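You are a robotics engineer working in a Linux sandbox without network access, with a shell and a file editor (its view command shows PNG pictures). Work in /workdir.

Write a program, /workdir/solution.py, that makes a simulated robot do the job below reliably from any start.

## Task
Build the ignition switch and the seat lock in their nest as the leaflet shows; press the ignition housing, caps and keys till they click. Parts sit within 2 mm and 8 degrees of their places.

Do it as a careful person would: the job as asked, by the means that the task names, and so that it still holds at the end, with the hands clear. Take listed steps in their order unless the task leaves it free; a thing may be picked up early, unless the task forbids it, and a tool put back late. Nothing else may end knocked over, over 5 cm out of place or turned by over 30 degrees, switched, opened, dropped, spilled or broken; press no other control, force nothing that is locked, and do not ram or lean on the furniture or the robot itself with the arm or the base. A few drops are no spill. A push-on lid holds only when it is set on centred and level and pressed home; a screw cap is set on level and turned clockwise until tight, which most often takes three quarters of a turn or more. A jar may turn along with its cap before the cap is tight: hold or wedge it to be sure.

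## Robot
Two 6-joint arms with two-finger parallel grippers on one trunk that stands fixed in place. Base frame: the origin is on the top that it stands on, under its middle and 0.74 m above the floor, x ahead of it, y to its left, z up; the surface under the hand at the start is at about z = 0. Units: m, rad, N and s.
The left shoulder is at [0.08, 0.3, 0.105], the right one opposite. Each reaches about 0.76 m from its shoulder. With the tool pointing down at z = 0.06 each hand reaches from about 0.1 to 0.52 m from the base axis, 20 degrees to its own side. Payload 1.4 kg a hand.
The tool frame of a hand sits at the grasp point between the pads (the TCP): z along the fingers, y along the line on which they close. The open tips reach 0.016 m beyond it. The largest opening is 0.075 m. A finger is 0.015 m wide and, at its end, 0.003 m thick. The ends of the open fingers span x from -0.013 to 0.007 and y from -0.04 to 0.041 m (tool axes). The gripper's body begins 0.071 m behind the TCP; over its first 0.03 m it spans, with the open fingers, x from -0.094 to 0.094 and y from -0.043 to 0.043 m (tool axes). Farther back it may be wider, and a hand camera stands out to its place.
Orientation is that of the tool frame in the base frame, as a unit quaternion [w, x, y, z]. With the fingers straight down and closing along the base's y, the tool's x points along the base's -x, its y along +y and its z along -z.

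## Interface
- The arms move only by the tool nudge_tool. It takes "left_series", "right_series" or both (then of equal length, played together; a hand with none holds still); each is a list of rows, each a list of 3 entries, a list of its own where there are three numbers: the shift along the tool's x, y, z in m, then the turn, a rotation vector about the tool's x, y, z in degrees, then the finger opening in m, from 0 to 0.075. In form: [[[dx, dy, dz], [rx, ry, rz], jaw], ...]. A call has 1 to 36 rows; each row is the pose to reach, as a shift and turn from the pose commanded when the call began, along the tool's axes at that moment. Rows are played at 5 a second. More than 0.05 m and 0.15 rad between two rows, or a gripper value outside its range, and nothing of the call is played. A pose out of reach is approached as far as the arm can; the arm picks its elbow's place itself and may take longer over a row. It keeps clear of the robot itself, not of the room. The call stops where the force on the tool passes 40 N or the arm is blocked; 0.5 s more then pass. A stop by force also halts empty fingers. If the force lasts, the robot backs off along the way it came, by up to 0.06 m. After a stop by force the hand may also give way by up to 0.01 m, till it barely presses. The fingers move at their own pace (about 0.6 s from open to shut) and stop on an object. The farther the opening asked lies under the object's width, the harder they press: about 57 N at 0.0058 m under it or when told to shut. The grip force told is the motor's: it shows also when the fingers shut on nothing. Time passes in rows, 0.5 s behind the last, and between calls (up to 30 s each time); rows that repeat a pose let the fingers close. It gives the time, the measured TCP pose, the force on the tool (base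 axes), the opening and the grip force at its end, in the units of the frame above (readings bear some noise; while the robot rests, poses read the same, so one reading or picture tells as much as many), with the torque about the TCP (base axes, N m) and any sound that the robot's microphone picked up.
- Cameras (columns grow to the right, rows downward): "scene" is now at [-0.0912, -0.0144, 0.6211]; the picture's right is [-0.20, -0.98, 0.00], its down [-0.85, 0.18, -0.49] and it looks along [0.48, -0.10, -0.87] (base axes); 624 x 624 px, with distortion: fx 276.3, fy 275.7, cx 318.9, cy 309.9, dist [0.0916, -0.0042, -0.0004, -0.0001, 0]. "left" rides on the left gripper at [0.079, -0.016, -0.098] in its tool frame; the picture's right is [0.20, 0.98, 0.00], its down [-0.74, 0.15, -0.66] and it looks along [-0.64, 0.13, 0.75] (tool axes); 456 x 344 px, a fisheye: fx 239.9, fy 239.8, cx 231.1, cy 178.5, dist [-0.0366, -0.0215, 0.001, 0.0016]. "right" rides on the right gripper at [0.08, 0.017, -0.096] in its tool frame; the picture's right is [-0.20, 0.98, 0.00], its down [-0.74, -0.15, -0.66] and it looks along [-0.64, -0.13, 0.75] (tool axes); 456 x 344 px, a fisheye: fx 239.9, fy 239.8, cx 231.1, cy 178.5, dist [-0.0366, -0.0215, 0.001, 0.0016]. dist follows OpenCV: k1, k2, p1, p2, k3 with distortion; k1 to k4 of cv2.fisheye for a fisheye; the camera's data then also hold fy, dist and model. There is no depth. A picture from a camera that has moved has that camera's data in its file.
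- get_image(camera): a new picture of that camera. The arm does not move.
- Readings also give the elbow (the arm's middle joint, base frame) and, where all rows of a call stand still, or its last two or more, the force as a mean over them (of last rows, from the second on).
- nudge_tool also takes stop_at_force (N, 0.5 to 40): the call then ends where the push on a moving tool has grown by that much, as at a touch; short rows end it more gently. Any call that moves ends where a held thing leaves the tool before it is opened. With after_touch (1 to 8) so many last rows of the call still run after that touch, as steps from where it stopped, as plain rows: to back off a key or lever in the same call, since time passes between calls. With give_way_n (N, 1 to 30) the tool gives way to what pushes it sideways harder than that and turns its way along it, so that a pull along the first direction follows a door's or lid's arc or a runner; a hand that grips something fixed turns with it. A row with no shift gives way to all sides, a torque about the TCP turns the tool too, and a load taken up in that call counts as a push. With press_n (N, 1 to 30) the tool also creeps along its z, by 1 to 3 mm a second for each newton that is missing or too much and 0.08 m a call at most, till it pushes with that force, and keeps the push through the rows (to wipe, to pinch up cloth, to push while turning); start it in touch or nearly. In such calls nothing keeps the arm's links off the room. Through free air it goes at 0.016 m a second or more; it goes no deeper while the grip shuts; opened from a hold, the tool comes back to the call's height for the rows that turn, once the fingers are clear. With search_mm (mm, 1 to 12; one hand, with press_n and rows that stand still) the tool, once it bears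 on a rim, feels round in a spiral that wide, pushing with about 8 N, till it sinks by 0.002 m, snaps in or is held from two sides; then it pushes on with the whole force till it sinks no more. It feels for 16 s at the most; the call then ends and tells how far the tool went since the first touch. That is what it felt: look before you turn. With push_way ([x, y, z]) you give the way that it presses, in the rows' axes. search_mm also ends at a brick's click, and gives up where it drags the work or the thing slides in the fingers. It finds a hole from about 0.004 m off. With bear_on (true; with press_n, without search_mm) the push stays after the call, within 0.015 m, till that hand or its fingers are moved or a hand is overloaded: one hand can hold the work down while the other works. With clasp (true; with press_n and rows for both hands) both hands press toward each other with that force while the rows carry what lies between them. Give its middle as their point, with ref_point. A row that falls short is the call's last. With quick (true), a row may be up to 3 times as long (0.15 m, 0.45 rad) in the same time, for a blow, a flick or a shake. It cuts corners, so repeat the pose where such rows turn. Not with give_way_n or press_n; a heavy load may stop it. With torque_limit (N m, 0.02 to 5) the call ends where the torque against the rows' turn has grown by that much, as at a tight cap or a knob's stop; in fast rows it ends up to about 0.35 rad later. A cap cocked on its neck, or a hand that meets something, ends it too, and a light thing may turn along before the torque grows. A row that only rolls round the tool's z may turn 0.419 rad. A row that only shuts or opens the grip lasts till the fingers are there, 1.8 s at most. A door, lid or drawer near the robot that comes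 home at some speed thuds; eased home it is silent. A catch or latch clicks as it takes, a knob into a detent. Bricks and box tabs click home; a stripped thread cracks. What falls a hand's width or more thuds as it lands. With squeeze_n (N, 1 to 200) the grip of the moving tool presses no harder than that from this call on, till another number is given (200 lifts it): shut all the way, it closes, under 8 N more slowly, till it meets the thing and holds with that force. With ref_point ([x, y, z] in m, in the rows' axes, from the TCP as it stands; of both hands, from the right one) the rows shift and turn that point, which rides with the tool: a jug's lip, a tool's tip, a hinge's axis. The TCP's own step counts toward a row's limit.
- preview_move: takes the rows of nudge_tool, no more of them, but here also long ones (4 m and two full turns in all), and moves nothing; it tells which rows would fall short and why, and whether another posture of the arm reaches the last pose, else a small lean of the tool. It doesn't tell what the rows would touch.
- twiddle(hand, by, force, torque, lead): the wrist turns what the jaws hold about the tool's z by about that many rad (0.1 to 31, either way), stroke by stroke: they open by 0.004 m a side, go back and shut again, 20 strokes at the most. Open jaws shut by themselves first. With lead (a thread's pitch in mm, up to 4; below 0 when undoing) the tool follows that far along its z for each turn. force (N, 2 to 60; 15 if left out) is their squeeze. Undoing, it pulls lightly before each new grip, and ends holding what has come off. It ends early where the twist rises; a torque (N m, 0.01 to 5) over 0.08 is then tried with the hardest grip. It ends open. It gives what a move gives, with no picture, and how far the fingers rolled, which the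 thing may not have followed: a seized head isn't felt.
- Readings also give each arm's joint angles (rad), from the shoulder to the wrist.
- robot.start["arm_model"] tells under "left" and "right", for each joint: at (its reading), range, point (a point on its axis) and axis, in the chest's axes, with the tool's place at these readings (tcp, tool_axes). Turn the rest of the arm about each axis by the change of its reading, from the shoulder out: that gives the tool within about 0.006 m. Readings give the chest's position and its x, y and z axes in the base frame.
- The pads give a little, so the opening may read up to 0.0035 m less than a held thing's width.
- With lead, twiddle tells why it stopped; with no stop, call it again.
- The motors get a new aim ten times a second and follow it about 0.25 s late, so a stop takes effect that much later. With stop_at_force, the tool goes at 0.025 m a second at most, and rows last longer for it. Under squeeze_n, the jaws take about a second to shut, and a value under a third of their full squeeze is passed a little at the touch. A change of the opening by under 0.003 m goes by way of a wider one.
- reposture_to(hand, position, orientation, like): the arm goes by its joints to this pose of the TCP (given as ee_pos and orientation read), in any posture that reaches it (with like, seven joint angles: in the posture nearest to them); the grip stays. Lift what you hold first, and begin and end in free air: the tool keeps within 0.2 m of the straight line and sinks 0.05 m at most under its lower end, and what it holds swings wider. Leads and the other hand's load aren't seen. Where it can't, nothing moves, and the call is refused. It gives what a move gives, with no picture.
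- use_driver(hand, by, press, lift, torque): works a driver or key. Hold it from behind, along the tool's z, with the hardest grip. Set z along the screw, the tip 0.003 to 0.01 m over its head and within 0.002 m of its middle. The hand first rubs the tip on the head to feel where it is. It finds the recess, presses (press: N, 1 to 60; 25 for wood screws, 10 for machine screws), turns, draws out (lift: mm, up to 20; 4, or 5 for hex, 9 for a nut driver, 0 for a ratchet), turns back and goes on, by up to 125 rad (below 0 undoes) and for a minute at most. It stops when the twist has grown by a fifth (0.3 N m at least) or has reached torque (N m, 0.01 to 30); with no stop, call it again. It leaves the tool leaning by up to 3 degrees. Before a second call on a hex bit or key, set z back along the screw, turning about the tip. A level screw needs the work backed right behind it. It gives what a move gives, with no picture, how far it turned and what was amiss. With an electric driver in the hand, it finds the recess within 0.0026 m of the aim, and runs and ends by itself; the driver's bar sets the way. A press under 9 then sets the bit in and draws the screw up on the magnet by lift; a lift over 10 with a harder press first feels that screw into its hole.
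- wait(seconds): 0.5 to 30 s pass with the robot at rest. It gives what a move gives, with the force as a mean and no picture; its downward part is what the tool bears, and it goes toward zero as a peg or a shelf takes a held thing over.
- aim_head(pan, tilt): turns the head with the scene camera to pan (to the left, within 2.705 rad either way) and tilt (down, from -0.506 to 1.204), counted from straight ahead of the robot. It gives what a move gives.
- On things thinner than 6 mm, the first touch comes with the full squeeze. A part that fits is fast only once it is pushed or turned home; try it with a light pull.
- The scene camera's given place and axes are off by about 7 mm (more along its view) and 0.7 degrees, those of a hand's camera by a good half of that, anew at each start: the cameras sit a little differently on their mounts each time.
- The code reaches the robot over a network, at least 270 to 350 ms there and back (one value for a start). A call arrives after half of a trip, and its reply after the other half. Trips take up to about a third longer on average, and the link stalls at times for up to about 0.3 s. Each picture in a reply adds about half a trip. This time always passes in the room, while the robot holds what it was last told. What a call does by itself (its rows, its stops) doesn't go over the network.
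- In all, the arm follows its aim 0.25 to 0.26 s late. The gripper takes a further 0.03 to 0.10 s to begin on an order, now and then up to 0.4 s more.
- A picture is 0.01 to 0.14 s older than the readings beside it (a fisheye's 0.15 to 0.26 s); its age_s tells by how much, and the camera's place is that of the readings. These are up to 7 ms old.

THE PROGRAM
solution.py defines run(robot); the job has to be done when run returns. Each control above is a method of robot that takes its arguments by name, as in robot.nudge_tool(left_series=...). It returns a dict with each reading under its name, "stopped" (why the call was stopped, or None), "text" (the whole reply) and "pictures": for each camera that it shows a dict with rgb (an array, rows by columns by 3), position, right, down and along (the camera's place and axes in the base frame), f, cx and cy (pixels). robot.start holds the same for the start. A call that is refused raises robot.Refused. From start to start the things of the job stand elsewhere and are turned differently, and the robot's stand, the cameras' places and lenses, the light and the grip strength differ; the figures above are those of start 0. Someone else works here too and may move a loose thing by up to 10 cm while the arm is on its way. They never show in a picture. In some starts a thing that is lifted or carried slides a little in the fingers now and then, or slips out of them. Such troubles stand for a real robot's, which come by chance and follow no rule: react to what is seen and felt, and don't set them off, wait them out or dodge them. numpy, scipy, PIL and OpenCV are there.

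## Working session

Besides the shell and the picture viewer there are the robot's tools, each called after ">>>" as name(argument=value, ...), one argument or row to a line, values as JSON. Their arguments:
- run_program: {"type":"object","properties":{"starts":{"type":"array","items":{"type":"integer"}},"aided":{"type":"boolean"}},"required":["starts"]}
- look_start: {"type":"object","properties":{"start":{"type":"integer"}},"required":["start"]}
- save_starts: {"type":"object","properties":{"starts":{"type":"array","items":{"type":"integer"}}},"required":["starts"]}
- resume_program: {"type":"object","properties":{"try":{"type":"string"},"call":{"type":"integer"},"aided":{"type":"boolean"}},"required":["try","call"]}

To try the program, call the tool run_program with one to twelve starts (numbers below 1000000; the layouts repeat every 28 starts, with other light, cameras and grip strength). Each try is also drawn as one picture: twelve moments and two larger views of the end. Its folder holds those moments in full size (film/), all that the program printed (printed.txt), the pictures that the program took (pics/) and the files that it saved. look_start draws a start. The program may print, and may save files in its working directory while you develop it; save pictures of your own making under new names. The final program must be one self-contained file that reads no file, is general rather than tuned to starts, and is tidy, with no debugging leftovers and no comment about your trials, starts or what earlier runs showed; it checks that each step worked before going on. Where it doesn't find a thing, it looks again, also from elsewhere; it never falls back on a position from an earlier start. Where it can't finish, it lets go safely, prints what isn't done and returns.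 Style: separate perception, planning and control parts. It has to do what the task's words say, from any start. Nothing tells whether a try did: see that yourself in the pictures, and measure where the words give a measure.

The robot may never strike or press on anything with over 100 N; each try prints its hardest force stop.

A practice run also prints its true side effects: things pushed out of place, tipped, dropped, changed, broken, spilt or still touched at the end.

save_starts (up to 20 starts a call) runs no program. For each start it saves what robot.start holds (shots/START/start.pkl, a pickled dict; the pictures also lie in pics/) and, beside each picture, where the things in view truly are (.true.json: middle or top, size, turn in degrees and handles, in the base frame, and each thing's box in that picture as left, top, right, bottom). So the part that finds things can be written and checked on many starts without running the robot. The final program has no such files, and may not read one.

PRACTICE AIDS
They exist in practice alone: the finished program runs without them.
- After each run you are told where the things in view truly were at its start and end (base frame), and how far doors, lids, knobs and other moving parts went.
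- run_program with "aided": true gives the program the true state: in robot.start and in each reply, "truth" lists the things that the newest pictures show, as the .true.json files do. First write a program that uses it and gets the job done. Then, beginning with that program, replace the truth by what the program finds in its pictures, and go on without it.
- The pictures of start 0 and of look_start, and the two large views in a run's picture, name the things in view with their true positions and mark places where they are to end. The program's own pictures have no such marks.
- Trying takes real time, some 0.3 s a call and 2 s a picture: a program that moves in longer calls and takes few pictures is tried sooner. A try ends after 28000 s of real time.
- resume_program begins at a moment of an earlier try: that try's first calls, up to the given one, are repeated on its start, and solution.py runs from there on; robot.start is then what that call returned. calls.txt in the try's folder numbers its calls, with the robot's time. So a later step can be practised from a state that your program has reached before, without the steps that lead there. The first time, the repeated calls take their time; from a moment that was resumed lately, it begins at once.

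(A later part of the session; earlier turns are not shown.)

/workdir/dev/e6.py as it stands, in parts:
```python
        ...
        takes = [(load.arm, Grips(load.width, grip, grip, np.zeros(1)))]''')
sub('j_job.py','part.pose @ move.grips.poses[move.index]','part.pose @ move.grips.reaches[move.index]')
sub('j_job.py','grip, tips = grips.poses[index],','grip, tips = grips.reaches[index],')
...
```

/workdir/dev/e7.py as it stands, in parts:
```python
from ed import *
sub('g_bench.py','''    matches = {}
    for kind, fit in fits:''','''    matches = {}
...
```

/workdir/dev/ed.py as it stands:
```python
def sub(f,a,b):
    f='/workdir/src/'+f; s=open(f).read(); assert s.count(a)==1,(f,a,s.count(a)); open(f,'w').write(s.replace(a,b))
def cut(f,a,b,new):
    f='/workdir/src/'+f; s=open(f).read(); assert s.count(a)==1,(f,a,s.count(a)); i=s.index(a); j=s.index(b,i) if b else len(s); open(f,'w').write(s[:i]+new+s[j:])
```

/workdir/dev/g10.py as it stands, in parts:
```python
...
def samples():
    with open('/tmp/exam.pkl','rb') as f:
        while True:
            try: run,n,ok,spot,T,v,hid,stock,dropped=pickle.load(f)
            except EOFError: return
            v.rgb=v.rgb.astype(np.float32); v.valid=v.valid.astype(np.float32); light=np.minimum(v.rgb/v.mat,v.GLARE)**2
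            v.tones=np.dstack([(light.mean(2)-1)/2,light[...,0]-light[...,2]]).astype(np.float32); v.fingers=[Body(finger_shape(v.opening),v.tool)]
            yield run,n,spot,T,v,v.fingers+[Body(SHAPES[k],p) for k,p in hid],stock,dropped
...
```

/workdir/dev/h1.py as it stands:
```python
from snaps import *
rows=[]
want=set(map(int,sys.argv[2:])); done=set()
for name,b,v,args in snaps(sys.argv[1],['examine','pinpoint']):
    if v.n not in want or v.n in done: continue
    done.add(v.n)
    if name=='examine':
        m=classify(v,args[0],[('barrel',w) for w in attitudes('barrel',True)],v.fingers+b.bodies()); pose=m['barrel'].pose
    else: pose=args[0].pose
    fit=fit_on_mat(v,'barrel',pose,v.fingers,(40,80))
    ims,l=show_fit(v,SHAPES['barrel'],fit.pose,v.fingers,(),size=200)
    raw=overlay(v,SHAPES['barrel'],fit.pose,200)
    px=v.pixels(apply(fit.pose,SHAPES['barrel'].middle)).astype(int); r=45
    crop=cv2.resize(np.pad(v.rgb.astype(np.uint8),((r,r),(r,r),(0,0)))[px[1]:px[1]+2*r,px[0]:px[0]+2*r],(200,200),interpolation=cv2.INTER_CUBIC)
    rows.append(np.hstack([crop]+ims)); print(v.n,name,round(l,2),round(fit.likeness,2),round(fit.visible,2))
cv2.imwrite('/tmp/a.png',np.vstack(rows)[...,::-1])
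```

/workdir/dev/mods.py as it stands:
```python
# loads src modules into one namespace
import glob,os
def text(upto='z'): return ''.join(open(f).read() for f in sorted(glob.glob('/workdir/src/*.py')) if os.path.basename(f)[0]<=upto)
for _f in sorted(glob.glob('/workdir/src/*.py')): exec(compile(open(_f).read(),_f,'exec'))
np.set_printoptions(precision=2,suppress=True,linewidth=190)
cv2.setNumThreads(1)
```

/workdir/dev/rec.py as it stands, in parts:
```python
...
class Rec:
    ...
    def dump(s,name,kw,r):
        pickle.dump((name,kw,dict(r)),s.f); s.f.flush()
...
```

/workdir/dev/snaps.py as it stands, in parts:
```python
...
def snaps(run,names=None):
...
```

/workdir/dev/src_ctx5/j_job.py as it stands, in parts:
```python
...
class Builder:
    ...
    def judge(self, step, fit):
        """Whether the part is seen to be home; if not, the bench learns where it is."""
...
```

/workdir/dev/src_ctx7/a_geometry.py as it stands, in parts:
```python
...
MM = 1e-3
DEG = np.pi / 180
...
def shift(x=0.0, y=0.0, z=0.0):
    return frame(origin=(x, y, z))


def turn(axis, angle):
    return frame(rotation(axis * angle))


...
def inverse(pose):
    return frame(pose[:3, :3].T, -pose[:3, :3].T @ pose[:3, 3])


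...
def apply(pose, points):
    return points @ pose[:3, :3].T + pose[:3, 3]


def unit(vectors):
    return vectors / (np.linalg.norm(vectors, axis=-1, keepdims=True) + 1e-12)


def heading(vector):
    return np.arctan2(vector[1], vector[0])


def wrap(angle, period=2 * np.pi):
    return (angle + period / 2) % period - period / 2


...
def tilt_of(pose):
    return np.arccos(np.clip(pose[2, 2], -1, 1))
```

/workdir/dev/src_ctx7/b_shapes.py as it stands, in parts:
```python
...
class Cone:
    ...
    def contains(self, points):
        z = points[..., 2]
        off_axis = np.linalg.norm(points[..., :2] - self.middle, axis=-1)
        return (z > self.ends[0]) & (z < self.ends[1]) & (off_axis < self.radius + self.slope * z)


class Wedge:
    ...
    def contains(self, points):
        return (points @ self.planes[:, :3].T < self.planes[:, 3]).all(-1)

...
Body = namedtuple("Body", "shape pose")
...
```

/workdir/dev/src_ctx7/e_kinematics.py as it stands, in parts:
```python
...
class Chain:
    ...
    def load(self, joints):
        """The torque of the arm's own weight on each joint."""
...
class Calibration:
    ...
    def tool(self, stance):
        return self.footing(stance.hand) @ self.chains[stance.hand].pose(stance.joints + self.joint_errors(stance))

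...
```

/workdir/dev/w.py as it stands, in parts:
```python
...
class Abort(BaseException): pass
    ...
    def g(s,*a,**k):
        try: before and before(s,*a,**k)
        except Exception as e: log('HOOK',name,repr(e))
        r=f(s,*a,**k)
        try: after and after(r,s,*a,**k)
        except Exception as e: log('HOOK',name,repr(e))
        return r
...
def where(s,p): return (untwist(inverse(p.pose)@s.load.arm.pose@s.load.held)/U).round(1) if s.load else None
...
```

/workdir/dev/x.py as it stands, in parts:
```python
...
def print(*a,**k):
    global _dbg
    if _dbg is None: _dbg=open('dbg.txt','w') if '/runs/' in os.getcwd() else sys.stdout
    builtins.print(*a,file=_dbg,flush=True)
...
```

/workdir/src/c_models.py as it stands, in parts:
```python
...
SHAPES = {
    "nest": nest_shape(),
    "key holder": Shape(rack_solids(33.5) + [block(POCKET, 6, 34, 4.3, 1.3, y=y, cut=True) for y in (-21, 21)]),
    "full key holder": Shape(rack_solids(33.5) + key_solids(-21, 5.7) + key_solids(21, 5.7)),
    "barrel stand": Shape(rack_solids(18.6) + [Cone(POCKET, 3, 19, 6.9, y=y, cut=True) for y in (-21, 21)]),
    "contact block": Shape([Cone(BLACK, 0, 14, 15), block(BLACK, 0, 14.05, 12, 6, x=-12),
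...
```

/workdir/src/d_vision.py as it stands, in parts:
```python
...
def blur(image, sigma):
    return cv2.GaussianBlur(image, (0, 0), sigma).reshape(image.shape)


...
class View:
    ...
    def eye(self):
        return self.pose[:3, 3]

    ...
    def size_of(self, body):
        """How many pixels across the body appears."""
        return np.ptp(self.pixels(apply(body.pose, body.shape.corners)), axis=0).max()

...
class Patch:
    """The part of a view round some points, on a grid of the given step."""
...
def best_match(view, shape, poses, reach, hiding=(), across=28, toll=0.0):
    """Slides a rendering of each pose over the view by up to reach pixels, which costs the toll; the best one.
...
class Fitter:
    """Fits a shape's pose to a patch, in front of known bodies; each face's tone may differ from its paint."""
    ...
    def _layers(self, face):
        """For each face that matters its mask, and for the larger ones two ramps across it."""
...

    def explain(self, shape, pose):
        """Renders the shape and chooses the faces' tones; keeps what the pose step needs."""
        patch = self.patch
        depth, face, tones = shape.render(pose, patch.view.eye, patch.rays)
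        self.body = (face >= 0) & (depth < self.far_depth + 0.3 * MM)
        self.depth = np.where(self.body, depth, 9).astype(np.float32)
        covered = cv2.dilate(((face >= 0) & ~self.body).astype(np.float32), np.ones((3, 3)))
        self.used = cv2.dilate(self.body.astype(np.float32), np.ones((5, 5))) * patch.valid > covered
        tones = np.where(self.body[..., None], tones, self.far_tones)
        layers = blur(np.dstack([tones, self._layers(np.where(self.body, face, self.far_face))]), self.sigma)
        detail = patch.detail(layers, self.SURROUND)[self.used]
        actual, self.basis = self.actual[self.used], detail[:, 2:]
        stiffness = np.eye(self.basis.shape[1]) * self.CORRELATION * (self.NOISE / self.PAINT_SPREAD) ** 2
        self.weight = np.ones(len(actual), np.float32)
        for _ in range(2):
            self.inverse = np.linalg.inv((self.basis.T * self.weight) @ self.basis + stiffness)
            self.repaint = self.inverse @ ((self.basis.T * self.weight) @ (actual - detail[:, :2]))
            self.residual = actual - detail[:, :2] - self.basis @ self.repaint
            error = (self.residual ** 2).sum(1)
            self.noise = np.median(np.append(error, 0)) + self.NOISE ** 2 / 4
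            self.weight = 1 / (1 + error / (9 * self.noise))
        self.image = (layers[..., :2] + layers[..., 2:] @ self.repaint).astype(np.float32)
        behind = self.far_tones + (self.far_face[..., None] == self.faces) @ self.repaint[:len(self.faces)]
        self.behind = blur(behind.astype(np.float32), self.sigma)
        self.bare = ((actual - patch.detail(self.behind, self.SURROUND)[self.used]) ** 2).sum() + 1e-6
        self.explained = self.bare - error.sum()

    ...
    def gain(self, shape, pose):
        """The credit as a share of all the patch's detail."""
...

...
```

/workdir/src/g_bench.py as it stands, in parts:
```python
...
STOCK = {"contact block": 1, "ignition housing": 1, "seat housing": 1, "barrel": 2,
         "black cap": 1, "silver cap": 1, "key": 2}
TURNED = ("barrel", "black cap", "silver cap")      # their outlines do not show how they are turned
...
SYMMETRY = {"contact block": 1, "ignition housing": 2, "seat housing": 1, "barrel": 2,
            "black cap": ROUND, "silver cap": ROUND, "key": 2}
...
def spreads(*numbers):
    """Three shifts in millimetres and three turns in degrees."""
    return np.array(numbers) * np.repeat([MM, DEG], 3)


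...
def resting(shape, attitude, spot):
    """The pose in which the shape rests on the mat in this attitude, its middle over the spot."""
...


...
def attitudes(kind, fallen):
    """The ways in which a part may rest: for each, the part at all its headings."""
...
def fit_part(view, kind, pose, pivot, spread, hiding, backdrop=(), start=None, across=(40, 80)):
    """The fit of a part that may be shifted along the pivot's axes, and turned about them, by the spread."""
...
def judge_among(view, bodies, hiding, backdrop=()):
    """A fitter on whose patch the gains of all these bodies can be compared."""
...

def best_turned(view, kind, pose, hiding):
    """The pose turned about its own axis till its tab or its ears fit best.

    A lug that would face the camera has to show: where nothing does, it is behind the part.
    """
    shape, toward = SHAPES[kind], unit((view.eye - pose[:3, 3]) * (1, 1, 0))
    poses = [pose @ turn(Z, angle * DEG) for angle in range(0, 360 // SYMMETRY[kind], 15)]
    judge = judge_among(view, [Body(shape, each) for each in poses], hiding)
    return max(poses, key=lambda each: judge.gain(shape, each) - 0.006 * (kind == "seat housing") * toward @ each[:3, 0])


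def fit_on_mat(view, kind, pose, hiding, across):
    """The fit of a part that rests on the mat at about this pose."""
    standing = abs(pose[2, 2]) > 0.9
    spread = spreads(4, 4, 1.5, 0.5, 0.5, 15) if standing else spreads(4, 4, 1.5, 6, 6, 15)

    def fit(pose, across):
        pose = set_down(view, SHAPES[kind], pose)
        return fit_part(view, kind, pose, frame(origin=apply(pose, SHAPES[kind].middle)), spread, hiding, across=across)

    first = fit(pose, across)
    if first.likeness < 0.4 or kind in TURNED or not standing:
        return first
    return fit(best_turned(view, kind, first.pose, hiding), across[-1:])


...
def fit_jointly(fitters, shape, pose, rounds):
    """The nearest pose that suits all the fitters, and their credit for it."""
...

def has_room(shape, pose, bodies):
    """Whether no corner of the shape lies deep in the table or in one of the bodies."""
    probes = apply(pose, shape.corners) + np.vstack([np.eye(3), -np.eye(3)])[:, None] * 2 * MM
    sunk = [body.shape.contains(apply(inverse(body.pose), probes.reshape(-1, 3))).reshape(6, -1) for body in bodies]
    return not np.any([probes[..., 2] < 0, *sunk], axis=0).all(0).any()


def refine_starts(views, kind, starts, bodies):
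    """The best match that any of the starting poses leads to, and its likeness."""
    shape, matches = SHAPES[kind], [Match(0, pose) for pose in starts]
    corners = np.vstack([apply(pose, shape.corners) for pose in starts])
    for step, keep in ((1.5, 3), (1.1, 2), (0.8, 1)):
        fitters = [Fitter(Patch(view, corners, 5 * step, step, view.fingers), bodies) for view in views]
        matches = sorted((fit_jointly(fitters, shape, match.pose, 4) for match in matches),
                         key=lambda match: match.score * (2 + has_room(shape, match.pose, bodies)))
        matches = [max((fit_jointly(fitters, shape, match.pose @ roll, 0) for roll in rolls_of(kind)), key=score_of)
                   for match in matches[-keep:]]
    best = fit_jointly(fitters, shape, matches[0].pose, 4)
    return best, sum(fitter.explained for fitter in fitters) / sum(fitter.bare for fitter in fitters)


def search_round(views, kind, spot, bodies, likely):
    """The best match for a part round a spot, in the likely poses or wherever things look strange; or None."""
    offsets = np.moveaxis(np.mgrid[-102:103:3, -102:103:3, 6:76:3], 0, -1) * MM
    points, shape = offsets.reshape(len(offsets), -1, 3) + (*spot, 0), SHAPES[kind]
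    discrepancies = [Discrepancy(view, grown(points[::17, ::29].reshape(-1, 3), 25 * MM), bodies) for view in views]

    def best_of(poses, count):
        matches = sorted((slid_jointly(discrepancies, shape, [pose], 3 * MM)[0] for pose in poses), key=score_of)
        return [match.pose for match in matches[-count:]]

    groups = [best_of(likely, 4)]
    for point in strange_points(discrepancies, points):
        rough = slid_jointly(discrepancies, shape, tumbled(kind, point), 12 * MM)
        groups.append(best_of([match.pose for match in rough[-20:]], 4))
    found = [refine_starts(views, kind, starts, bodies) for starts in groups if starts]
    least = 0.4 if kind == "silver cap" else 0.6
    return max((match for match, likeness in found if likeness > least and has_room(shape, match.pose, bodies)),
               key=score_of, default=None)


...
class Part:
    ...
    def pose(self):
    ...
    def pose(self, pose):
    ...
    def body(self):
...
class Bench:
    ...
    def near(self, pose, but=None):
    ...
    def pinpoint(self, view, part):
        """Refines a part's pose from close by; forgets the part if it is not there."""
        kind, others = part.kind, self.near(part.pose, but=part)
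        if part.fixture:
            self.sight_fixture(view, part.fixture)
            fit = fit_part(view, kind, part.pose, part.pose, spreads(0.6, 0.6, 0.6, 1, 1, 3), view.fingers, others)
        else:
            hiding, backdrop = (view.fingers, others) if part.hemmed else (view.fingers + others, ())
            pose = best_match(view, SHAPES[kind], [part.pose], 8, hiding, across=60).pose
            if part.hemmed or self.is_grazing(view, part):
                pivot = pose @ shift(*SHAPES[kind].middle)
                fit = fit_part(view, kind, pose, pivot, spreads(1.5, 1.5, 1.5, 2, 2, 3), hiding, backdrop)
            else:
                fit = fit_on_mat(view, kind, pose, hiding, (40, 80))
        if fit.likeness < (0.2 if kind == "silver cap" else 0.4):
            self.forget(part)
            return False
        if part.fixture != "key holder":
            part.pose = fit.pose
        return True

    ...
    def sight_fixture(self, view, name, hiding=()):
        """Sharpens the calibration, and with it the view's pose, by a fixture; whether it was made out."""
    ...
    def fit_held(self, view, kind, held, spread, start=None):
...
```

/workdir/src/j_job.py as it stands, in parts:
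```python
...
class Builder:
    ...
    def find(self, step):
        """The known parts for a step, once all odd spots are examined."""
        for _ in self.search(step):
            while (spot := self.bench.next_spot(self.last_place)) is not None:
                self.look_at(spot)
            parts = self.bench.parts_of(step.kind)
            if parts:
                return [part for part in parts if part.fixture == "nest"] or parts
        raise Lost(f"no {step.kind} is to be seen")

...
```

View /tmp/a.png

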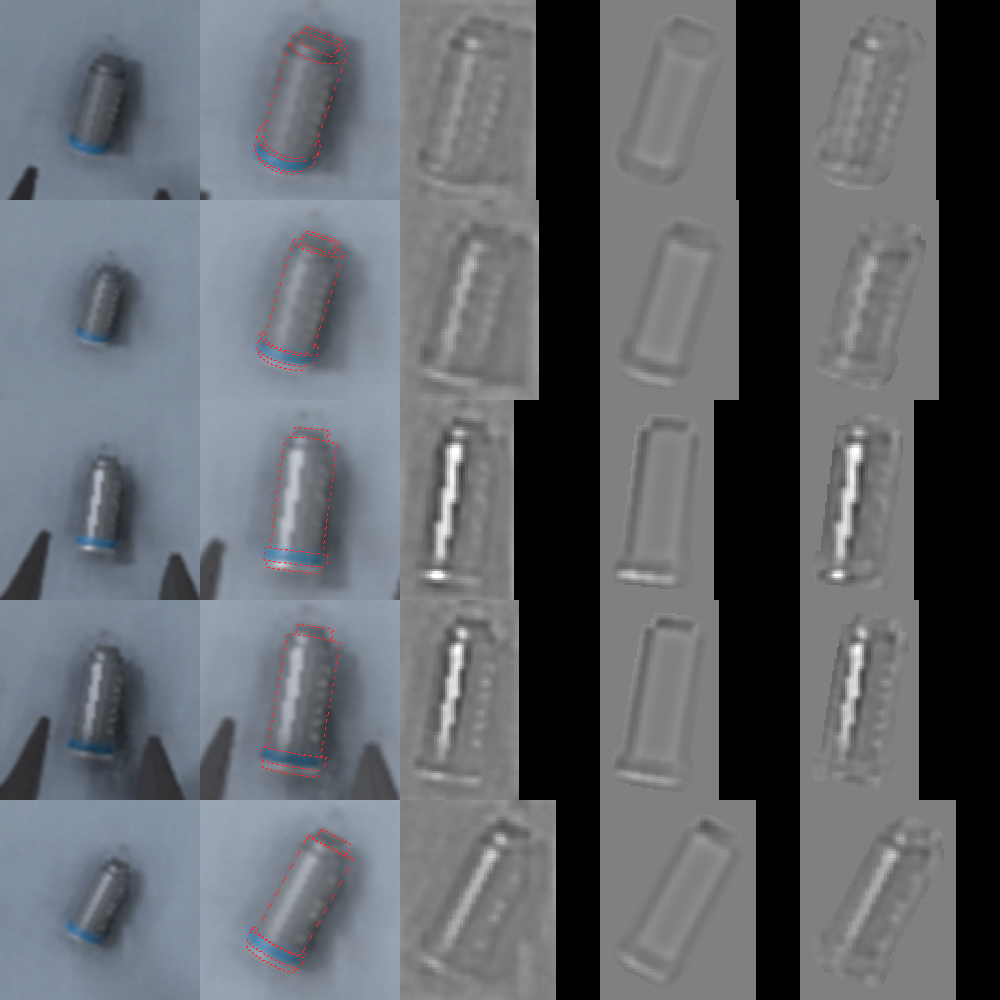

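```bash
cd /workdir; sed -n 1,164p src/b_shapes.py | grep -v '^\s*$'; sed -n 1,40p src/d_vision.py | grep -v '^\s*$'
```

```text
# ======================================================================== perception: solid models
# Brightness and warmth of a material against the mat: on its sides, and facing up.
Paint = namedtuple("Paint", "side up")
class Cone:
    """An upright cone frustum or cylinder; with cut, a hole of that form."""
    def __init__(self, paint, z0, z1, r0, r1=None, x=0, y=0, cut=False):
        r1 = r0 if r1 is None else r1
        self.paint, self.cut = paint, cut
        self.middle = np.array([x, y]) * MM
        self.ends = (z0 * MM, z1 * MM)
        self.slope = (r1 - r0) / (z1 - z0)
        self.radius = (r0 - self.slope * z0) * MM
        scale = 1 / np.hypot(1, self.slope)
        self.faces = [[0, 0, -self.slope * scale, scale, *self.middle], [0, 0, -1, 0, 0, 0], [0, 0, 1, 0, 0, 0]]
        around = np.arange(12) * np.pi / 6
        self.corners = MM * np.array([[x + r * np.cos(a), y + r * np.sin(a), z]
                                      for r, z in ((r0, z0), (r1, z1)) for a in around])
    def span(self, eye, rays):
        """Where the rays enter and leave, and through which faces."""
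        dx, dy, dz = rays
        ox, oy = (float(v) for v in eye[:2] - self.middle)
        radius, growth = float(self.radius + self.slope * eye[2]), self.slope * dz
        a = dx * dx + dy * dy - growth * growth + 1e-9
        mid = (radius * growth - ox * dx - oy * dy) / a
        square = mid * mid - (ox * ox + oy * oy - radius * radius) / a
        half = np.sqrt(np.abs(square))
        enter, leave = mid - half, np.where(square > 0, mid + half, -1)
        if self.slope:
            steep, widening = a < 0, growth > 0
            enter, leave = (np.where(steep, np.where(widening, mid + half, -9), enter),
                            np.where(steep, np.where(widening, 9, mid - half), leave))
        low, high = (float(z - eye[2]) / dz for z in self.ends)
        first, last = np.minimum(low, high), np.maximum(low, high)
        down = (dz < 0).view(np.int8)
        return (np.maximum(enter, first), np.minimum(leave, last),
                (first > enter) * (1 + down), (last < leave) * (2 - down))
    def contains(self, points):
        z = points[..., 2]
        off_axis = np.linalg.norm(points[..., :2] - self.middle, axis=-1)
        return (z > self.ends[0]) & (z < self.ends[1]) & (off_axis < self.radius + self.slope * z)
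class Wedge:
    """The solid between two level rectangles, each (z, least x, most x, least y, most y)."""
    def __init__(self, paint, low, high, cut=False):
        self.paint, self.cut = paint, cut
        low, high = np.array(low) * MM, np.array(high) * MM
        slope = (high - low) / (high[0] - low[0])
        planes = [[0, 0, -1, -low[0]], [0, 0, 1, high[0]]]
        for k, (axis, sign) in enumerate(product((X, Y), (-1, 1)), 1):
            planes.append(sign * np.append(axis - slope[k] * Z, low[k] - slope[k] * low[0]))
        self.planes = np.array(planes)
        self.faces = [[*unit(plane[:3]), 0, 0, 0] for plane in self.planes]
        self.corners = np.array([[x, y, s[0]] for s in (low, high) for x in s[1:3] for y in s[3:5]])
    def span(self, eye, rays):
        speed = self.planes[:, :3].astype(np.float32) @ rays + 1e-12
        reach = (self.planes[:, 3] - self.planes[:, :3] @ eye).astype(np.float32)[:, None] / speed
        enter, leave = np.where(speed < 0, reach, -9), np.where(speed > 0, reach, 9)
        faces = (leave.argmin(0) if self.cut else enter.argmax(0)).astype(np.int8)
        return enter.max(0), leave.min(0), faces, faces
    def contains(self, points):
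        return (points @ self.planes[:, :3].T < self.planes[:, 3]).all(-1)
    def skin(self, spacing):
        """Points all over the faces, no farther apart than the spacing."""
        corners = self.corners.reshape(2, 2, 2, 3)
        counts = [int(np.linalg.norm(np.diff(corners, axis=k), axis=-1).max() / spacing) + 2 for k in range(3)]
        shares = [np.linspace([1, 0], [0, 1], count) for count in counts]
        inner = np.pad(np.ones(np.array(counts) - 2, bool), 1)
        return np.einsum("ai,bj,ck,ijkd->abcd", *shares, corners)[~inner]
def block(paint, z0, z1, half_x, half_y, x=0, y=0, cut=False):
    sides = (x - half_x, x + half_x, y - half_y, y + half_y)
    return Wedge(paint, (z0, *sides), (z1, *sides), cut)
class Shape:
    """A union of solids, less those that are cuts."""
    def __init__(self, solids):
        self.solids = solids
        self.cut = np.array([s.cut for s in solids])
        self.first_face = np.cumsum([0] + [len(s.faces) for s in solids])
        self.faces = np.array([f for s in solids for f in s.faces], np.float32)
        self.faces[:, :4] *= np.array([1 - 2 * s.cut for s in solids for _ in s.faces])[:, None]
        self.paints = np.array([s.paint for s in solids for _ in s.faces], np.float32)
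        self.hulls = [s.corners for s in solids if not s.cut]
        self.corners = np.vstack(self.hulls)
        self.low, self.high = self.corners.min(0), self.corners.max(0)
        self.middle = (self.low + self.high) / 2
        self.bounds = Wedge(None, *([z / MM, *np.c_[self.low, self.high][:2].ravel() / MM * 1.05]
                                    for z in (self.low[2], self.high[2])))
    def contains(self, points):
        inside = np.array([solid.contains(points) for solid in self.solids])
        return inside[~self.cut].any(0) & ~inside[self.cut].any(0)
    @cached_property
    def centre(self):
        """The centre of its volume."""
        points = np.array(list(product(*(np.arange(low + MM / 2, high, MM) for low, high in zip(self.low, self.high)))))
        return points[self.contains(points)].mean(0)
    def cast(self, eye, rays):
        """For rays (3 x n) from the eye: the distance to the first face, and its number or -1."""
        depth, face = np.full(rays.shape[1], 9, np.float32), np.full(rays.shape[1], -1)
        enter, leave = self.bounds.span(eye, rays)[:2]
        near = np.flatnonzero(enter < leave)
        rays = np.ascontiguousarray(rays[:, near])
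        enter, leave, face_in, face_out = (np.array(v) for v in zip(*(s.span(eye, rays) for s in self.solids)))
        cut = self.cut[:, None]
        hits = np.where(cut, leave, enter)
        behind = hits[:, None] + np.float32(2e-6)
        inside = (behind > enter) & (behind < leave)
        real = (enter < leave) & (hits > 0) & inside[:, ~self.cut].any(1) & ~inside[:, self.cut].any(1)
        solid, ray = np.where(real, hits, 9).argmin(0), np.arange(len(near))
        met = real[solid, ray]
        depth[near[met]] = hits[solid, ray][met]
        face[near[met]] = (self.first_face[solid] + np.where(cut, face_out, face_in)[solid, ray])[met]
        return depth, face
    def render(self, pose, eye, rays):
        """Depth, face numbers and expected tones along a grid of rays, all given in the world."""
        eye = apply(inverse(pose), eye)
        local = pose[:3, :3].T.astype(np.float32) @ rays.reshape(-1, 3).T + 1e-9
        depth, face = self.cast(eye, local)
        met = np.flatnonzero(face >= 0)
        faces, ray = self.faces[face[met]], local[:, met].T
        normal = faces[:, :3].copy()
        normal[:, :2] += faces[:, 3:4] * unit(eye[:2] + ray[:, :2] * depth[met, None] - faces[:, 4:])
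        mirrored = ray - 2 * (ray * normal).sum(1, keepdims=True) * normal
        sky = np.clip(0.5 + 1.5 * mirrored @ pose[2, :3], 0, 1)[:, None]
        tones = np.zeros((len(face), 2), np.float32)
        tones[met] = self.paints[face[met], 0] * (1 - sky) + self.paints[face[met], 1] * sky
        grid = rays.shape[:-1]
        return depth.reshape(grid), face.reshape(grid), tones.reshape(*grid, 2)
Body = namedtuple("Body", "shape pose")
def hulls_of(bodies):
    """The corners of all convex pieces of the bodies, in the world."""
    return [apply(body.pose, hull) for body in bodies for hull in body.shape.hulls]
def grown(hull, margin):
    """The corners of a convex piece with a margin all round."""
    ball = margin * unit(np.array([v for v in product((-1, 0, 1), repeat=3) if any(v)], float))
    return (np.asarray(hull)[:, None] + ball).reshape(-1, 3)
# ======================================================================== perception: pictures
def blur(image, sigma):
    return cv2.GaussianBlur(image, (0, 0), sigma).reshape(image.shape)
def sample(image, pixels):
    return cv2.remap(image, pixels.astype(np.float32), None, cv2.INTER_LINEAR)
class View:
    """One picture: its lens, its camera's pose, and its colours as tones against the mat."""
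    GLARE = 1.8         # highlights are cut off at this multiple of the mat's colour
    HAND_ROWS = 262     # the gripper's body fills a hand camera's picture below this row
    def __init__(self, picture):
        u, _, vt = np.linalg.svd(np.array([picture["right"], picture["down"], picture["along"]]).T)
        self.pose = frame(u @ vt, picture["position"])
        self.focal = np.array([picture["f"], picture["fy"]])
        self.centre = np.array([picture["cx"], picture["cy"]])
        self.rgb = np.asarray(picture["rgb"], np.float32)
        self.valid = np.ones(self.rgb.shape[:2], np.float32)
        k, angle = picture["dist"], np.linspace(0, 1.15, 600)
        if picture["model"] == "fisheye":
            radius = angle * np.polyval([k[3], k[2], k[1], k[0], 1], angle ** 2)
            self.valid[self.rgb.max(2) < 3] = 0
            self.valid[self.HAND_ROWS:] = 0
        else:
            angle = angle[angle < 1.0]
            radius = np.tan(angle) * np.polyval([k[4], k[1], k[0], 1], np.tan(angle) ** 2)
        self.lens = angle, radius
        self.fingers, self.robot = [], []
        self.mat = self._mat_colour()
        light = np.minimum(self.rgb / self.mat, self.GLARE) ** 2
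        self.tones = np.dstack([(light.mean(2) - 1) / 2, light[..., 0] - light[..., 2]]).astype(np.float32)
    def _mat_colour(self):
```

```bash
cd /workdir; cat dev/g9.py dev/g10.py dev/g17.py; ls -la /tmp/exam.pkl; ls runs | tr '\n' ' '
```

```text
from snaps import *
out=[]
for run in runs('0*'):
    try:
      for name,b,v,args in snaps(run,['examine']):
        spot=args[0]; T=[t for t in v.truth if np.linalg.norm(t[3][:2]-spot)<.045 and t[3][2]<.02]
        T=min(T,key=lambda t:np.linalg.norm(t[3][:2]-spot)) if T else None
        hid=v.fingers+[Body(SHAPES[n],p) for n,(s,p) in b.fixtures.items()]+[Body(SHAPES[st.kind],x.pose) for st,x in zip(STEPS,b.built)]+[p.body for p in b.parts]
        if T and any(np.linalg.norm(p.spot-T[3][:2])<.012 for p in b.parts): T=None
        v.tones=None; v.rgb=v.rgb.astype(np.uint8); v.valid=v.valid.astype(np.uint8); out.append((run,v.n,bool(v.truth),spot,T,v,hid,dict(b.stock),set(b.dropped)))
    except Exception as e: print(run,repr(e))
print(len(out),sum(o[2] for o in out),sum(o[4] is not None for o in out))
D=[]
for run,n,ok,spot,T,v,*_ in out:
    if T:
        pixel=np.linalg.norm(v.eye-(*spot,0))/v.focal[0]; c=apply(T[1],SHAPES[T[0]].middle) if T[2]<10 else T[3]
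        D.append((np.linalg.norm(v.pixels(c)-v.pixels(np.array([*spot,c[2]])))*pixel/MM,np.linalg.norm(c[:2]-spot)/MM))
D=np.array(D); print(np.percentile(D,[50,75,90,95,99,100],axis=0).round().T)
for o in out:
    o[5].fingers=None
names={id(s):n for n,s in SHAPES.items()}
f=open('/tmp/exam.pkl','wb')
for o in out: pickle.dump((*o[:6],[(names[id(x.shape)],x.pose) for x in o[6] if id(x.shape) in names],*o[7:]),f)
print(out[0][5].__dict__.keys())
from snaps import *
import mods
def samples():
    with open('/tmp/exam.pkl','rb') as f:
        while True:
            try: run,n,ok,spot,T,v,hid,stock,dropped=pickle.load(f)
            except EOFError: return
            v.rgb=v.rgb.astype(np.float32); v.valid=v.valid.astype(np.float32); light=np.minimum(v.rgb/v.mat,v.GLARE)**2
            v.tones=np.dstack([(light.mean(2)-1)/2,light[...,0]-light[...,2]]).astype(np.float32); v.fingers=[Body(finger_shape(v.opening),v.tool)]
            yield run,n,spot,T,v,v.fingers+[Body(SHAPES[k],p) for k,p in hid],stock,dropped
if __name__=='__main__':
  res={t:[] for t in (0,.15,.3,.5)}
  for run,n,spot,T,v,hid,stock,dropped in samples():
    if not T or T[2]>10 or T[0]=='key': continue
    sh=SHAPES[T[0]]; pixel=np.linalg.norm(v.eye-(*spot,0))/v.focal[0]; row=[]
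    for t in res:
        m=best_match(v,sh,[resting(sh,a,spot) for a in rolls_of(T[0])],25*MM/pixel,hid,toll=t)
        e=np.linalg.norm(v.pixels(apply(m.pose,sh.middle))-v.pixels(apply(T[1],sh.middle)))*pixel/MM; res[t].append(e>8); row.append('%.2f/%.0f'%(m.score,e))
    if any(r[-1] for r in res.values()): print(run,n,T[0],'d %.0f'%(np.linalg.norm(T[3][:2]-spot)/MM),*row)
  print({t:sum(r) for t,r in res.items()},len(res[0]))
import pickle,numpy as np
from collections import defaultdict
D=pickle.load(open('/tmp/g11.pkl','rb')); print(len(D))
def att(t): return 'up' if t<25 else 'ly' if t<155 else 'inv'
S=defaultdict(list)
for run,n,spot,tk,tt,fallen,pixel,power,R in D:
    best={}
    for kd,t,l,p,g,vis,d in R:
        if vis>.4: k=(kd,att(t)); best[k]=max(best.get(k,-1),.4*l+.2*p+.4*g+.06*(kd=='silver cap'))
    S[(tk,att(tt))].append((best,fallen))
for k,L in sorted(S.items(),key=str):
    own=np.array([b.get(k,0) for b,_ in L]); keys={x for b,_ in L for x in b}-{k}
    riv=sorted(((np.max([b[x]-b.get(k,0) for b,_ in L if x in b]),np.percentile([b[x]-b.get(k,0) for b,_ in L if x in b],75),x) for x in keys),reverse=True,key=lambda r:r[1])[:5]
    print(k,len(L),sum(f for _,f in L),np.percentile(own,[0,10,50,90]).round(2),' '.join('%s-%s %.2f(%.2f)'%(x[0][:5],x[1],m,d) for d,m,x in riv))
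-rw-r--r-- 1 agent agent 556203327 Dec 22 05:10 /tmp/exam.pkl
003_start1 004_start0 005_start0 005_start1 006_start12 006_start20 006_start4 006_start6 007_start0 007_start11 007_start20 007_start6 008_start10 008_start14 008_start15 008_start18 008_start2 008_start3 008_start5 008_start8 009_start0 009_start2 009_start3 010_start10 010_start2 010_start3 010_start8 011_start15 011_start24 011_start4 011_start7 012_start0 012_start12 012_start20 012_start4 013_start0 014_start0 014_start12 014_start14 014_start16 014_start17 014_start19 014_start20 014_start21 014_start23 014_start26 014_start27 014_start9 015_start0 015_start12 015_start14 015_start16 015_start17 015_start19 015_start20 015_start21 015_start23 015_start26 015_start27 015_start9 016_start19 017_start20 017_start21 018_start1009 018_start1010 019_start1009 019_start1010 020_start3 020_start5 021_start1010 021_start19 022_start19 023_start1010 023_start19 024_start1010 024_start19 025_start3 025_start8 
```

```bash
cd /workdir; cp -r src dev/src_ctx8; cat dev/g11.py; cd dev; (time python g9.py) 2>&1 | tail -7
```

```text
from g10 import *
out=[]; rng=np.random.default_rng(0); t0=time.time()
for run,n,spot,T,v,hid,stock,dropped in samples():
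    if run[:3] in ('012','014') and not (T and T[2]>10): continue
    fallen=bool(T and T[2]>10) or rng.uniform()<.3
    pixel=np.linalg.norm(v.eye-(*spot,0))/v.focal[0]; fits=[]
    for kind in STOCK:
        for way in attitudes(kind,fallen):
            sh=SHAPES[kind]; m=best_match(v,sh,[resting(sh,a,spot) for a in way],25*MM/pixel,hid,toll=.12); fits.append((kind,fit_on_mat(v,kind,m.pose,hid,(30,60))))
    step=max(.7,MM/pixel); judge=Fitter(Patch(v,np.vstack([apply(f.pose,SHAPES[k].corners) for k,f in fits]),7*step,step,hid)); R=[]
    for kind,f in fits:
        sh=SHAPES[kind]; p=best_match(v,sh,[f.pose],1.5,hid,v.size_of(Body(sh,f.pose))/max(.8,step))
        R.append((kind,tilt_of(f.pose)/DEG,f.likeness,p.score,judge.gain(sh,f.pose),f.visible,np.linalg.norm(apply(f.pose,sh.middle)[:2]-(T[3][:2] if T else spot))/MM))
    out.append((run,n,spot,T and T[0],T[2] if T else 0,fallen,pixel,float(np.mean(judge.actual**2)),R))
    if len(out)%10==0: pickle.dump(out,open('/tmp/g11.pkl','wb'))
pickle.dump(out,open('/tmp/g11.pkl','wb')); print('done',len(out),time.time()-t0)
[[ 3.  8. 13. 16. 22. 45.]
 [ 3.  9. 14. 17. 25. 43.]]
dict_keys(['pose', 'focal', 'centre', 'rgb', 'valid', 'lens', 'fingers', 'robot', 'mat', 'tones', 'n', 'stance', 'opening', 'tool', 'run', 'truth'])

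real	1m17.447s
user	0m48.728s
sys	0m10.556s
```

```bash
cd /workdir/dev; cat > /tmp/e.py <<'E'
from ed import *
sub('d_vision.py','''    def explain(self, shape, pose):
        """Renders the shape and chooses the faces' tones; keeps what the pose step needs."""
''','''    def _streak(self, shape, pose, face):
        """The mask of the brightest streak along the round side of a part that lies."""
        sides = face[self.body & (shape.faces[face, 3] > 0.5)]
        if abs(pose[2, 2]) > 0.9 or len(sides) < 30:
            return np.zeros(face.shape, np.float32)
        mask = self.body & (face == np.bincount(sides).argmax())
        across = self.patch.rays @ np.cross(pose[:3, 2], self.patch.view.eye - pose[:3, 3]) * mask
        streaks = np.exp(-(across[..., None] / np.abs(across).max() - np.linspace(-0.75, 0.75, 13)) ** 2 / 0.04)
        streaks *= mask[..., None]
        brightness = (streaks * self.patch.tones[..., :1]).sum((0, 1)) / (streaks.sum((0, 1)) + 1)
        return 2 * streaks[..., brightness.argmax()].astype(np.float32)

    def explain(self, shape, pose):
        """Renders the shape and chooses the faces' tones; keeps what the pose step needs."""
''')
sub('d_vision.py','''        layers = blur(np.dstack([tones, self._layers(np.where(self.body, face, self.far_face))]), self.sigma)
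''','''        layers = [tones, self._layers(np.where(self.body, face, self.far_face)), self._streak(shape, pose, face)]
        layers = blur(np.dstack(layers), self.sigma)
''')
E
python - < /tmp/e.py; python h1.py 025_start3 392 400 406 409 450
cat > h2.py <<'E'
from g10 import *
out=[]; rng=np.random.default_rng(0); t0=time.time(); half=int(sys.argv[1])
for i,(run,n,spot,T,v,hid,stock,dropped) in enumerate(samples()):
    if not (T and T[2]>10) and rng.uniform()>(.2 if T else .3): continue
    if i%2!=half: continue
    fallen=True
    pixel=np.linalg.norm(v.eye-(*spot,0))/v.focal[0]; fits=[]
    for kind in STOCK:
        for way in attitudes(kind,fallen):
            sh=SHAPES[kind]; m=best_match(v,sh,[resting(sh,a,spot) for a in way],25*MM/pixel,hid,toll=.12); fits.append((kind,fit_on_mat(v,kind,m.pose,hid,(30,60))))
    step=max(.7,MM/pixel); judge=Fitter(Patch(v,np.vstack([apply(f.pose,SHAPES[k].corners) for k,f in fits]),7*step,step,hid)); R=[]
    for kind,f in fits:
        sh=SHAPES[kind]; p=best_match(v,sh,[f.pose],1.5,hid,v.size_of(Body(sh,f.pose))/max(.8,step))
        R.append((kind,tilt_of(f.pose)/DEG,f.likeness,p.score,judge.gain(sh,f.pose),f.visible,np.linalg.norm(apply(f.pose,sh.middle)[:2]-(T[3][:2] if T else spot))/MM))
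    out.append((run,n,spot,T and T[0],T[2] if T else 0,fallen,pixel,float(np.mean(judge.actual**2)),R))
pickle.dump(out,open('/tmp/h2_%d.pkl'%half,'wb')); print('done',len(out),time.time()-t0)
E
export OMP_NUM_THREADS=1; (python h2.py 0 & python h2.py 1; wait); python -c "
import pickle
pickle.dump(pickle.load(open('/tmp/h2_0.pkl','rb'))+pickle.load(open('/tmp/h2_1.pkl','rb')),open('/tmp/g11.pkl','wb'))"; python g17.py
```

```text
392 examine 0.67 0.67 1.0
400 examine 0.64 0.65 1.0
406 examine 0.67 0.68 1.0
409 pinpoint 0.52 0.52 1.0
450 examine 0.63 0.64 1.0
Still running in the background as job /tmp/bash_jobs.1000/3c514c949734 (pid 9945).
```

```bash
cd /workdir/runs; for r in 024_start1010 024_start19 025_start3 025_start8; do echo $r $(ls -tr --full-time $r | awk 'NR==2{print $7} END{print $7}' | cut -c1-8) $(ls $r/pics | wc -l); done; grep -n 'pinpoint\|taken\|in hand\|candidate\|grip\|DROP\|==' 025_start3/dbg.txt | sed -n '/== ignition housing/,/== seat/p' | cut -c1-150
```

```text
024_start1010 00:00:00 05:59:24 162
024_start19 00:00:00 05:57:28 150
025_start3 00:00:00 06:49:35 368
025_start8 00:00:00 06:35:40 208
51:== ignition housing call 78 227s
53: grip right cost 0.3 lean 0 > 0  242s
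54:  pinpoint #85 True 0.69 {err [ 0.2  0.9 -0.5] yaw -0 tilt 0/0}
55:  taken #88 open 26.7 0.67 [ 0.1 -0.3 -0.  -0.2  0.2  0.8] {err [ 0.4  1.5 -0.5] yaw 0 tilt 0/0}
56:DROP ignition housing [ -6.  43. 109.] lies [([-24.0, 95.0, 19.0], 16)]
62:   candidate -38.4 like -1.43 room 0 [ 1. 34. 26.] {err [ 24.8 -61.5   7.3] yaw -89 tilt 8/16} 6s
63:   candidate 25.1 like 0.81 room 0 [-24.  96.  19.] {err [0.2 0.7 0.4] yaw -2 tilt 16/16} 6s
64:   candidate 19.6 like 0.73 room 1 [-24.  97.  19.] {err [0.3 1.7 0.1] yaw -73 tilt 11/16} 4s
65:   candidate 7.9 like 0.37 room 0 [-18.  94.  -3.] {err [  5.9  -1.3 -22. ] yaw 84 tilt 158/16} 4s
66:   candidate 13.6 like 0.40 room 1 [-21.  94.  27.] {err [ 3.1 -0.8  7.7] yaw -10 tilt 125/16} 6s
68:  pinpoint #105 True 0.75 {err [0.1 1.3 0.4] yaw -73 tilt 11/16}
69: grip left cost 0.7 lean 11 > 0  330s
71:  pinpoint #109 True 0.58 {err [-0.2  1.3  0.5] yaw -72 tilt 11/16}
72:  taken #112 open 26.8 0.89 [-1.1  0.9 -0.   0.5  0.6  1. ] {err [-1.7  0.1  0.4] yaw -71 tilt 12/15}
74:  in hand #115 0.64  [-0.   0.4  0.  -0.  -0.3 -5.6] {err [-0.6  1.4  0.9] yaw -65 tilt 0/4} T [-2.3  0.  12.1]
76:  in hand #119 0.76  [-0.1 -0.3 -0.2 -0.   0.2  3.5] {err [-0.6  0.9  1.2] yaw -69 tilt 0/4} T [-2.   0.2 12.3]
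78:  in hand #123 0.91  [-0.1  0.1  0.1 -0.1 -0.3 -7. ] {err [-0.7  1.1  0.9] yaw -62 tilt 0/3} T [-2.4  0.1 12.1]
80:  in hand #127 0.77  [-0.1 -0.2 -0.   0.  -0.1  3.3] {err [-0.2  0.7  1.3] yaw -65 tilt 0/4} T [-1.8 -0.1 12.5]
82:  in hand #131 0.92  [ 0.3  0.1  0.   0.1  0.6 -3.5] {err [-0.4  1.3  0.4] yaw -61 tilt 1/3} T [-2.1 -0.3 11.5]
84:  in hand #135 0.92  [ 0.1 -0.4 -0.  -0.1 -0.1  0.2] {err [-1.   0.9  0.8] yaw -61 tilt 0/4} T [-2.   0.2 12. ]
88:== seat lock housing call 139 394s
```

```bash
cd /workdir/dev; sleep 240; cat /tmp/bash_jobs.1000/3c514c949734/stdout | tail -20; ps aux | grep h2.py | head -3; free -m
```

```text
392 examine 0.67 0.67 1.0
400 examine 0.64 0.65 1.0
406 examine 0.67 0.68 1.0
409 pinpoint 0.52 0.52 1.0
450 examine 0.63 0.64 1.0
agent    10205  0.0  0.0   4320  2660 ?        S    07:18   0:00 grep h2.py
               total        used        free      shared  buff/cache   available
Mem:            3987         504        3131          13         581        3483
Swap:              0           0           0
```

```bash
cd /workdir/dev; cat > /tmp/e.py <<'E'
from ed import *
cut('g_bench.py','def has_room(','def refine_starts','''def room_for(shape, pose, bodies):
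    """1 if no corner of the shape lies in the table or in one of the bodies, 0 if one lies deep in there."""
    probes = apply(pose, shape.corners) + np.vstack([np.eye(3), -np.eye(3)])[:, None] * [[[[2 * MM]]], [[[4 * MM]]]]
    sunk = [body.shape.contains(apply(inverse(body.pose), probes.reshape(-1, 3))).reshape(2, 6, -1) for body in bodies]
    return 1 - np.any([probes[..., 2] < 0, *sunk], axis=0).all(1).any(1).mean()


def merit(shape, bodies, match):
    return match.score * (2 + room_for(shape, match.pose, bodies))


''')
sub('g_bench.py','''        matches = sorted((fit_jointly(fitters, shape, match.pose, 4) for match in matches),
                         key=lambda match: match.score * (2 + has_room(shape, match.pose, bodies)))
''','''        matches = sorted((fit_jointly(fitters, shape, match.pose, 4) for match in matches), key=partial(merit, shape, bodies))
''')
sub('g_bench.py','''likeness > least and has_room(shape, match.pose, bodies)),
               key=score_of, default=None)''','''likeness > least and room_for(shape, match.pose, bodies)),
               key=partial(merit, shape, bodies), default=None)''')
sub('j_job.py','''        """The known parts for a step, once all odd spots are examined."""''','''        """The parts for a step, once all of its kind are known and all odd spots are examined."""''')
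sub('j_job.py','''            if parts:
                return [part''','''            if len(parts) == self.bench.stock[step.kind]:
                return [part''')
sub('j_job.py','''f"no {step.kind} is to be seen"''','''f"a {step.kind} is nowhere to be seen"''')
E
python - < /tmp/e.py; sed -i 's/room %d/room %.1f/; s/has_room(/room_for(/' w.py
cat > h3.py <<'E'
from snaps import *
for run in sys.argv[1:]:
  for name,b,v,args in snaps(run,['in_hand','as_taken','pinpoint']):
    a=args[0]; kind=a.kind
    if kind in TURNED or kind=='key': continue
    pose=a.pose if name=='pinpoint' else v.tool@a.held; sh=SHAPES[kind]
    if name!='pinpoint': pose=b.fit_held(v,kind,a.held,spreads(1,.4,.7,.5,1.2,5)).pose
    T=[t for t in v.truth if t[0]==kind]
    if not T: continue
    err=wrap(heading(pose[:,0])-heading(T[0][1][:,0]),2*np.pi/SYMMETRY[kind])/DEG
    A=np.arange(0,360//SYMMETRY[kind],15); P=[pose@turn(Z,x*DEG) for x in A]
    j=judge_among(v,[Body(sh,p) for p in P],v.fingers,[x for x in b.near(pose) if name!='pinpoint' or x.shape is not sh]); g=np.array([j.gain(sh,p) for p in P])
    print(run,v.n,name,kind[:4],'err %.0f'%err,'g0 %.3f best %.3f at %d'%(g[0],g.max(),A[g.argmax()]), 'far %.3f'%(g[2:-1].max()-g[[0,1,-1]].max()))
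E
python h3.py 025_start3
```

```text
025_start3 43 pinpoint cont err -0 g0 0.615 best 0.615 at 0 far -0.013
025_start3 46 as_taken cont err -2 g0 0.460 best 0.550 at 225 far 0.074
025_start3 61 pinpoint cont err 0 g0 0.626 best 0.626 at 0 far -0.002
025_start3 64 as_taken cont err -1 g0 0.474 best 0.528 at 225 far 0.054
025_start3 67 in_hand cont err -0 g0 0.859 best 0.859 at 0 far -0.224
025_start3 71 in_hand cont err -1 g0 0.471 best 0.471 at 0 far -0.026
025_start3 74 in_hand cont err -1 g0 0.449 best 0.449 at 0 far -0.090
025_start3 85 pinpoint igni err 0 g0 0.601 best 0.601 at 0 far -0.201
025_start3 88 as_taken igni err 0 g0 0.576 best 0.576 at 0 far -0.098
025_start3 105 pinpoint igni err -73 g0 0.249 best 0.492 at 75 far 0.232
025_start3 109 pinpoint igni err -73 g0 0.262 best 0.611 at 75 far 0.348
025_start3 112 as_taken igni err -73 g0 0.866 best 1.059 at 75 far 0.193
025_start3 115 in_hand igni err -65 g0 0.142 best 0.278 at 75 far 0.136
025_start3 119 in_hand igni err -66 g0 0.183 best 0.984 at 60 far 0.683
025_start3 123 in_hand igni err -63 g0 1.142 best 1.413 at 90 far 0.272
025_start3 127 in_hand igni err -65 g0 0.226 best 1.071 at 60 far 0.739
025_start3 131 in_hand igni err -59 g0 1.084 best 1.287 at 105 far 0.203
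025_start3 135 in_hand igni err -58 g0 1.068 best 1.307 at 60 far 0.239
025_start3 145 pinpoint seat err -0 g0 0.296 best 0.297 at 180 far 0.001
025_start3 148 as_taken seat err -0 g0 0.637 best 0.638 at 180 far 0.000
025_start3 177 pinpoint seat err -155 g0 0.323 best 0.332 at 330 far 0.009
025_start3 181 pinpoint seat err -162 g0 0.358 best 0.364 at 330 far 0.006
025_start3 184 as_taken seat err 161 g0 0.283 best 0.283 at 0 far -0.011
025_start3 187 in_hand seat err -12 g0 0.346 best 0.352 at 330 far 0.006
025_start3 191 in_hand seat err -11 g0 0.351 best 0.367 at 330 far 0.016
025_start3 195 in_hand seat err -12 g0 0.394 best 0.395 at 330 far 0.001
025_start3 199 in_hand seat err -12 g0 0.346 best 0.357 at 330 far 0.011
025_start3 203 in_hand seat err -11 g0 0.350 best 0.355 at 330 far 0.006
025_start3 207 in_hand seat err -11 g0 0.361 best 0.367 at 330 far 0.007
025_start3 220 pinpoint seat err -0 g0 0.693 best 0.693 at 0 far -0.047
025_start3 223 as_taken seat err 1 g0 0.670 best 0.670 at 0 far -0.000
025_start3 226 in_hand seat err -1 g0 0.538 best 0.538 at 0 far -0.041
025_start3 230 in_hand seat err -2 g0 0.524 best 0.567 at 270 far 0.043
025_start3 239 in_hand seat err -2 g0 0.385 best 0.395 at 180 far 0.010
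025_start3 243 in_hand seat err -0 g0 0.472 best 0.589 at 255 far 0.117
025_start3 245 in_hand seat err -0 g0 0.529 best 0.685 at 270 far 0.156
```

```bash
cd /workdir/dev; cat > /tmp/e.py <<'E'
from ed import *
cut('g_bench.py','def best_turned(','def fit_on_mat','''def best_turned(view, kind, pose, hiding, backdrop=(), margin=0.0):
    """The pose turned about its own axis till its tab or its ears fit best, and better by the margin.

    A lug that would face the camera has to show: where nothing does, it is behind the part.
    """
    if kind in TURNED or kind == "key":
        return pose
    shape, toward = SHAPES[kind], unit((view.eye - pose[:3, 3]) * (1, 1, 0)) * (kind == "seat housing")
    poses = [pose @ turn(Z, angle * DEG) for angle in range(0, 360 // SYMMETRY[kind], 15)]
    judge = judge_among(view, [Body(shape, each) for each in poses], hiding, backdrop)
    gains = np.array([judge.gain(shape, each) - 0.006 * toward @ each[:3, 0] for each in poses])
    return poses[gains.argmax() * (gains.max() > gains[0] + margin)]


''')
sub('g_bench.py','''            self.sight_fixture(view, part.fixture)
            fit = fit_part(view, kind, part.pose, part.pose, spreads(0.6, 0.6, 0.6, 1, 1, 3), view.fingers, others)
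''','''            self.sight_fixture(view, part.fixture)
            pose = best_turned(view, kind, part.pose, view.fingers, others, 0.08)
            fit = fit_part(view, kind, pose, pose, spreads(0.6, 0.6, 0.6, 1, 1, 3), view.fingers, others)
''')
sub('g_bench.py','''                pivot = pose @ shift(*SHAPES[kind].middle)
''','''                pose = best_turned(view, kind, pose, hiding, backdrop, 0.08)
                pivot = pose @ shift(*SHAPES[kind].middle)
''')
E
python - < /tmp/e.py; sleep 200;  cat /tmp/bash_jobs.1000/3c514c949734/stdout | tail -20
```

```text
392 examine 0.67 0.67 1.0
400 examine 0.64 0.65 1.0
406 examine 0.67 0.68 1.0
409 pinpoint 0.52 0.52 1.0
450 examine 0.63 0.64 1.0
```

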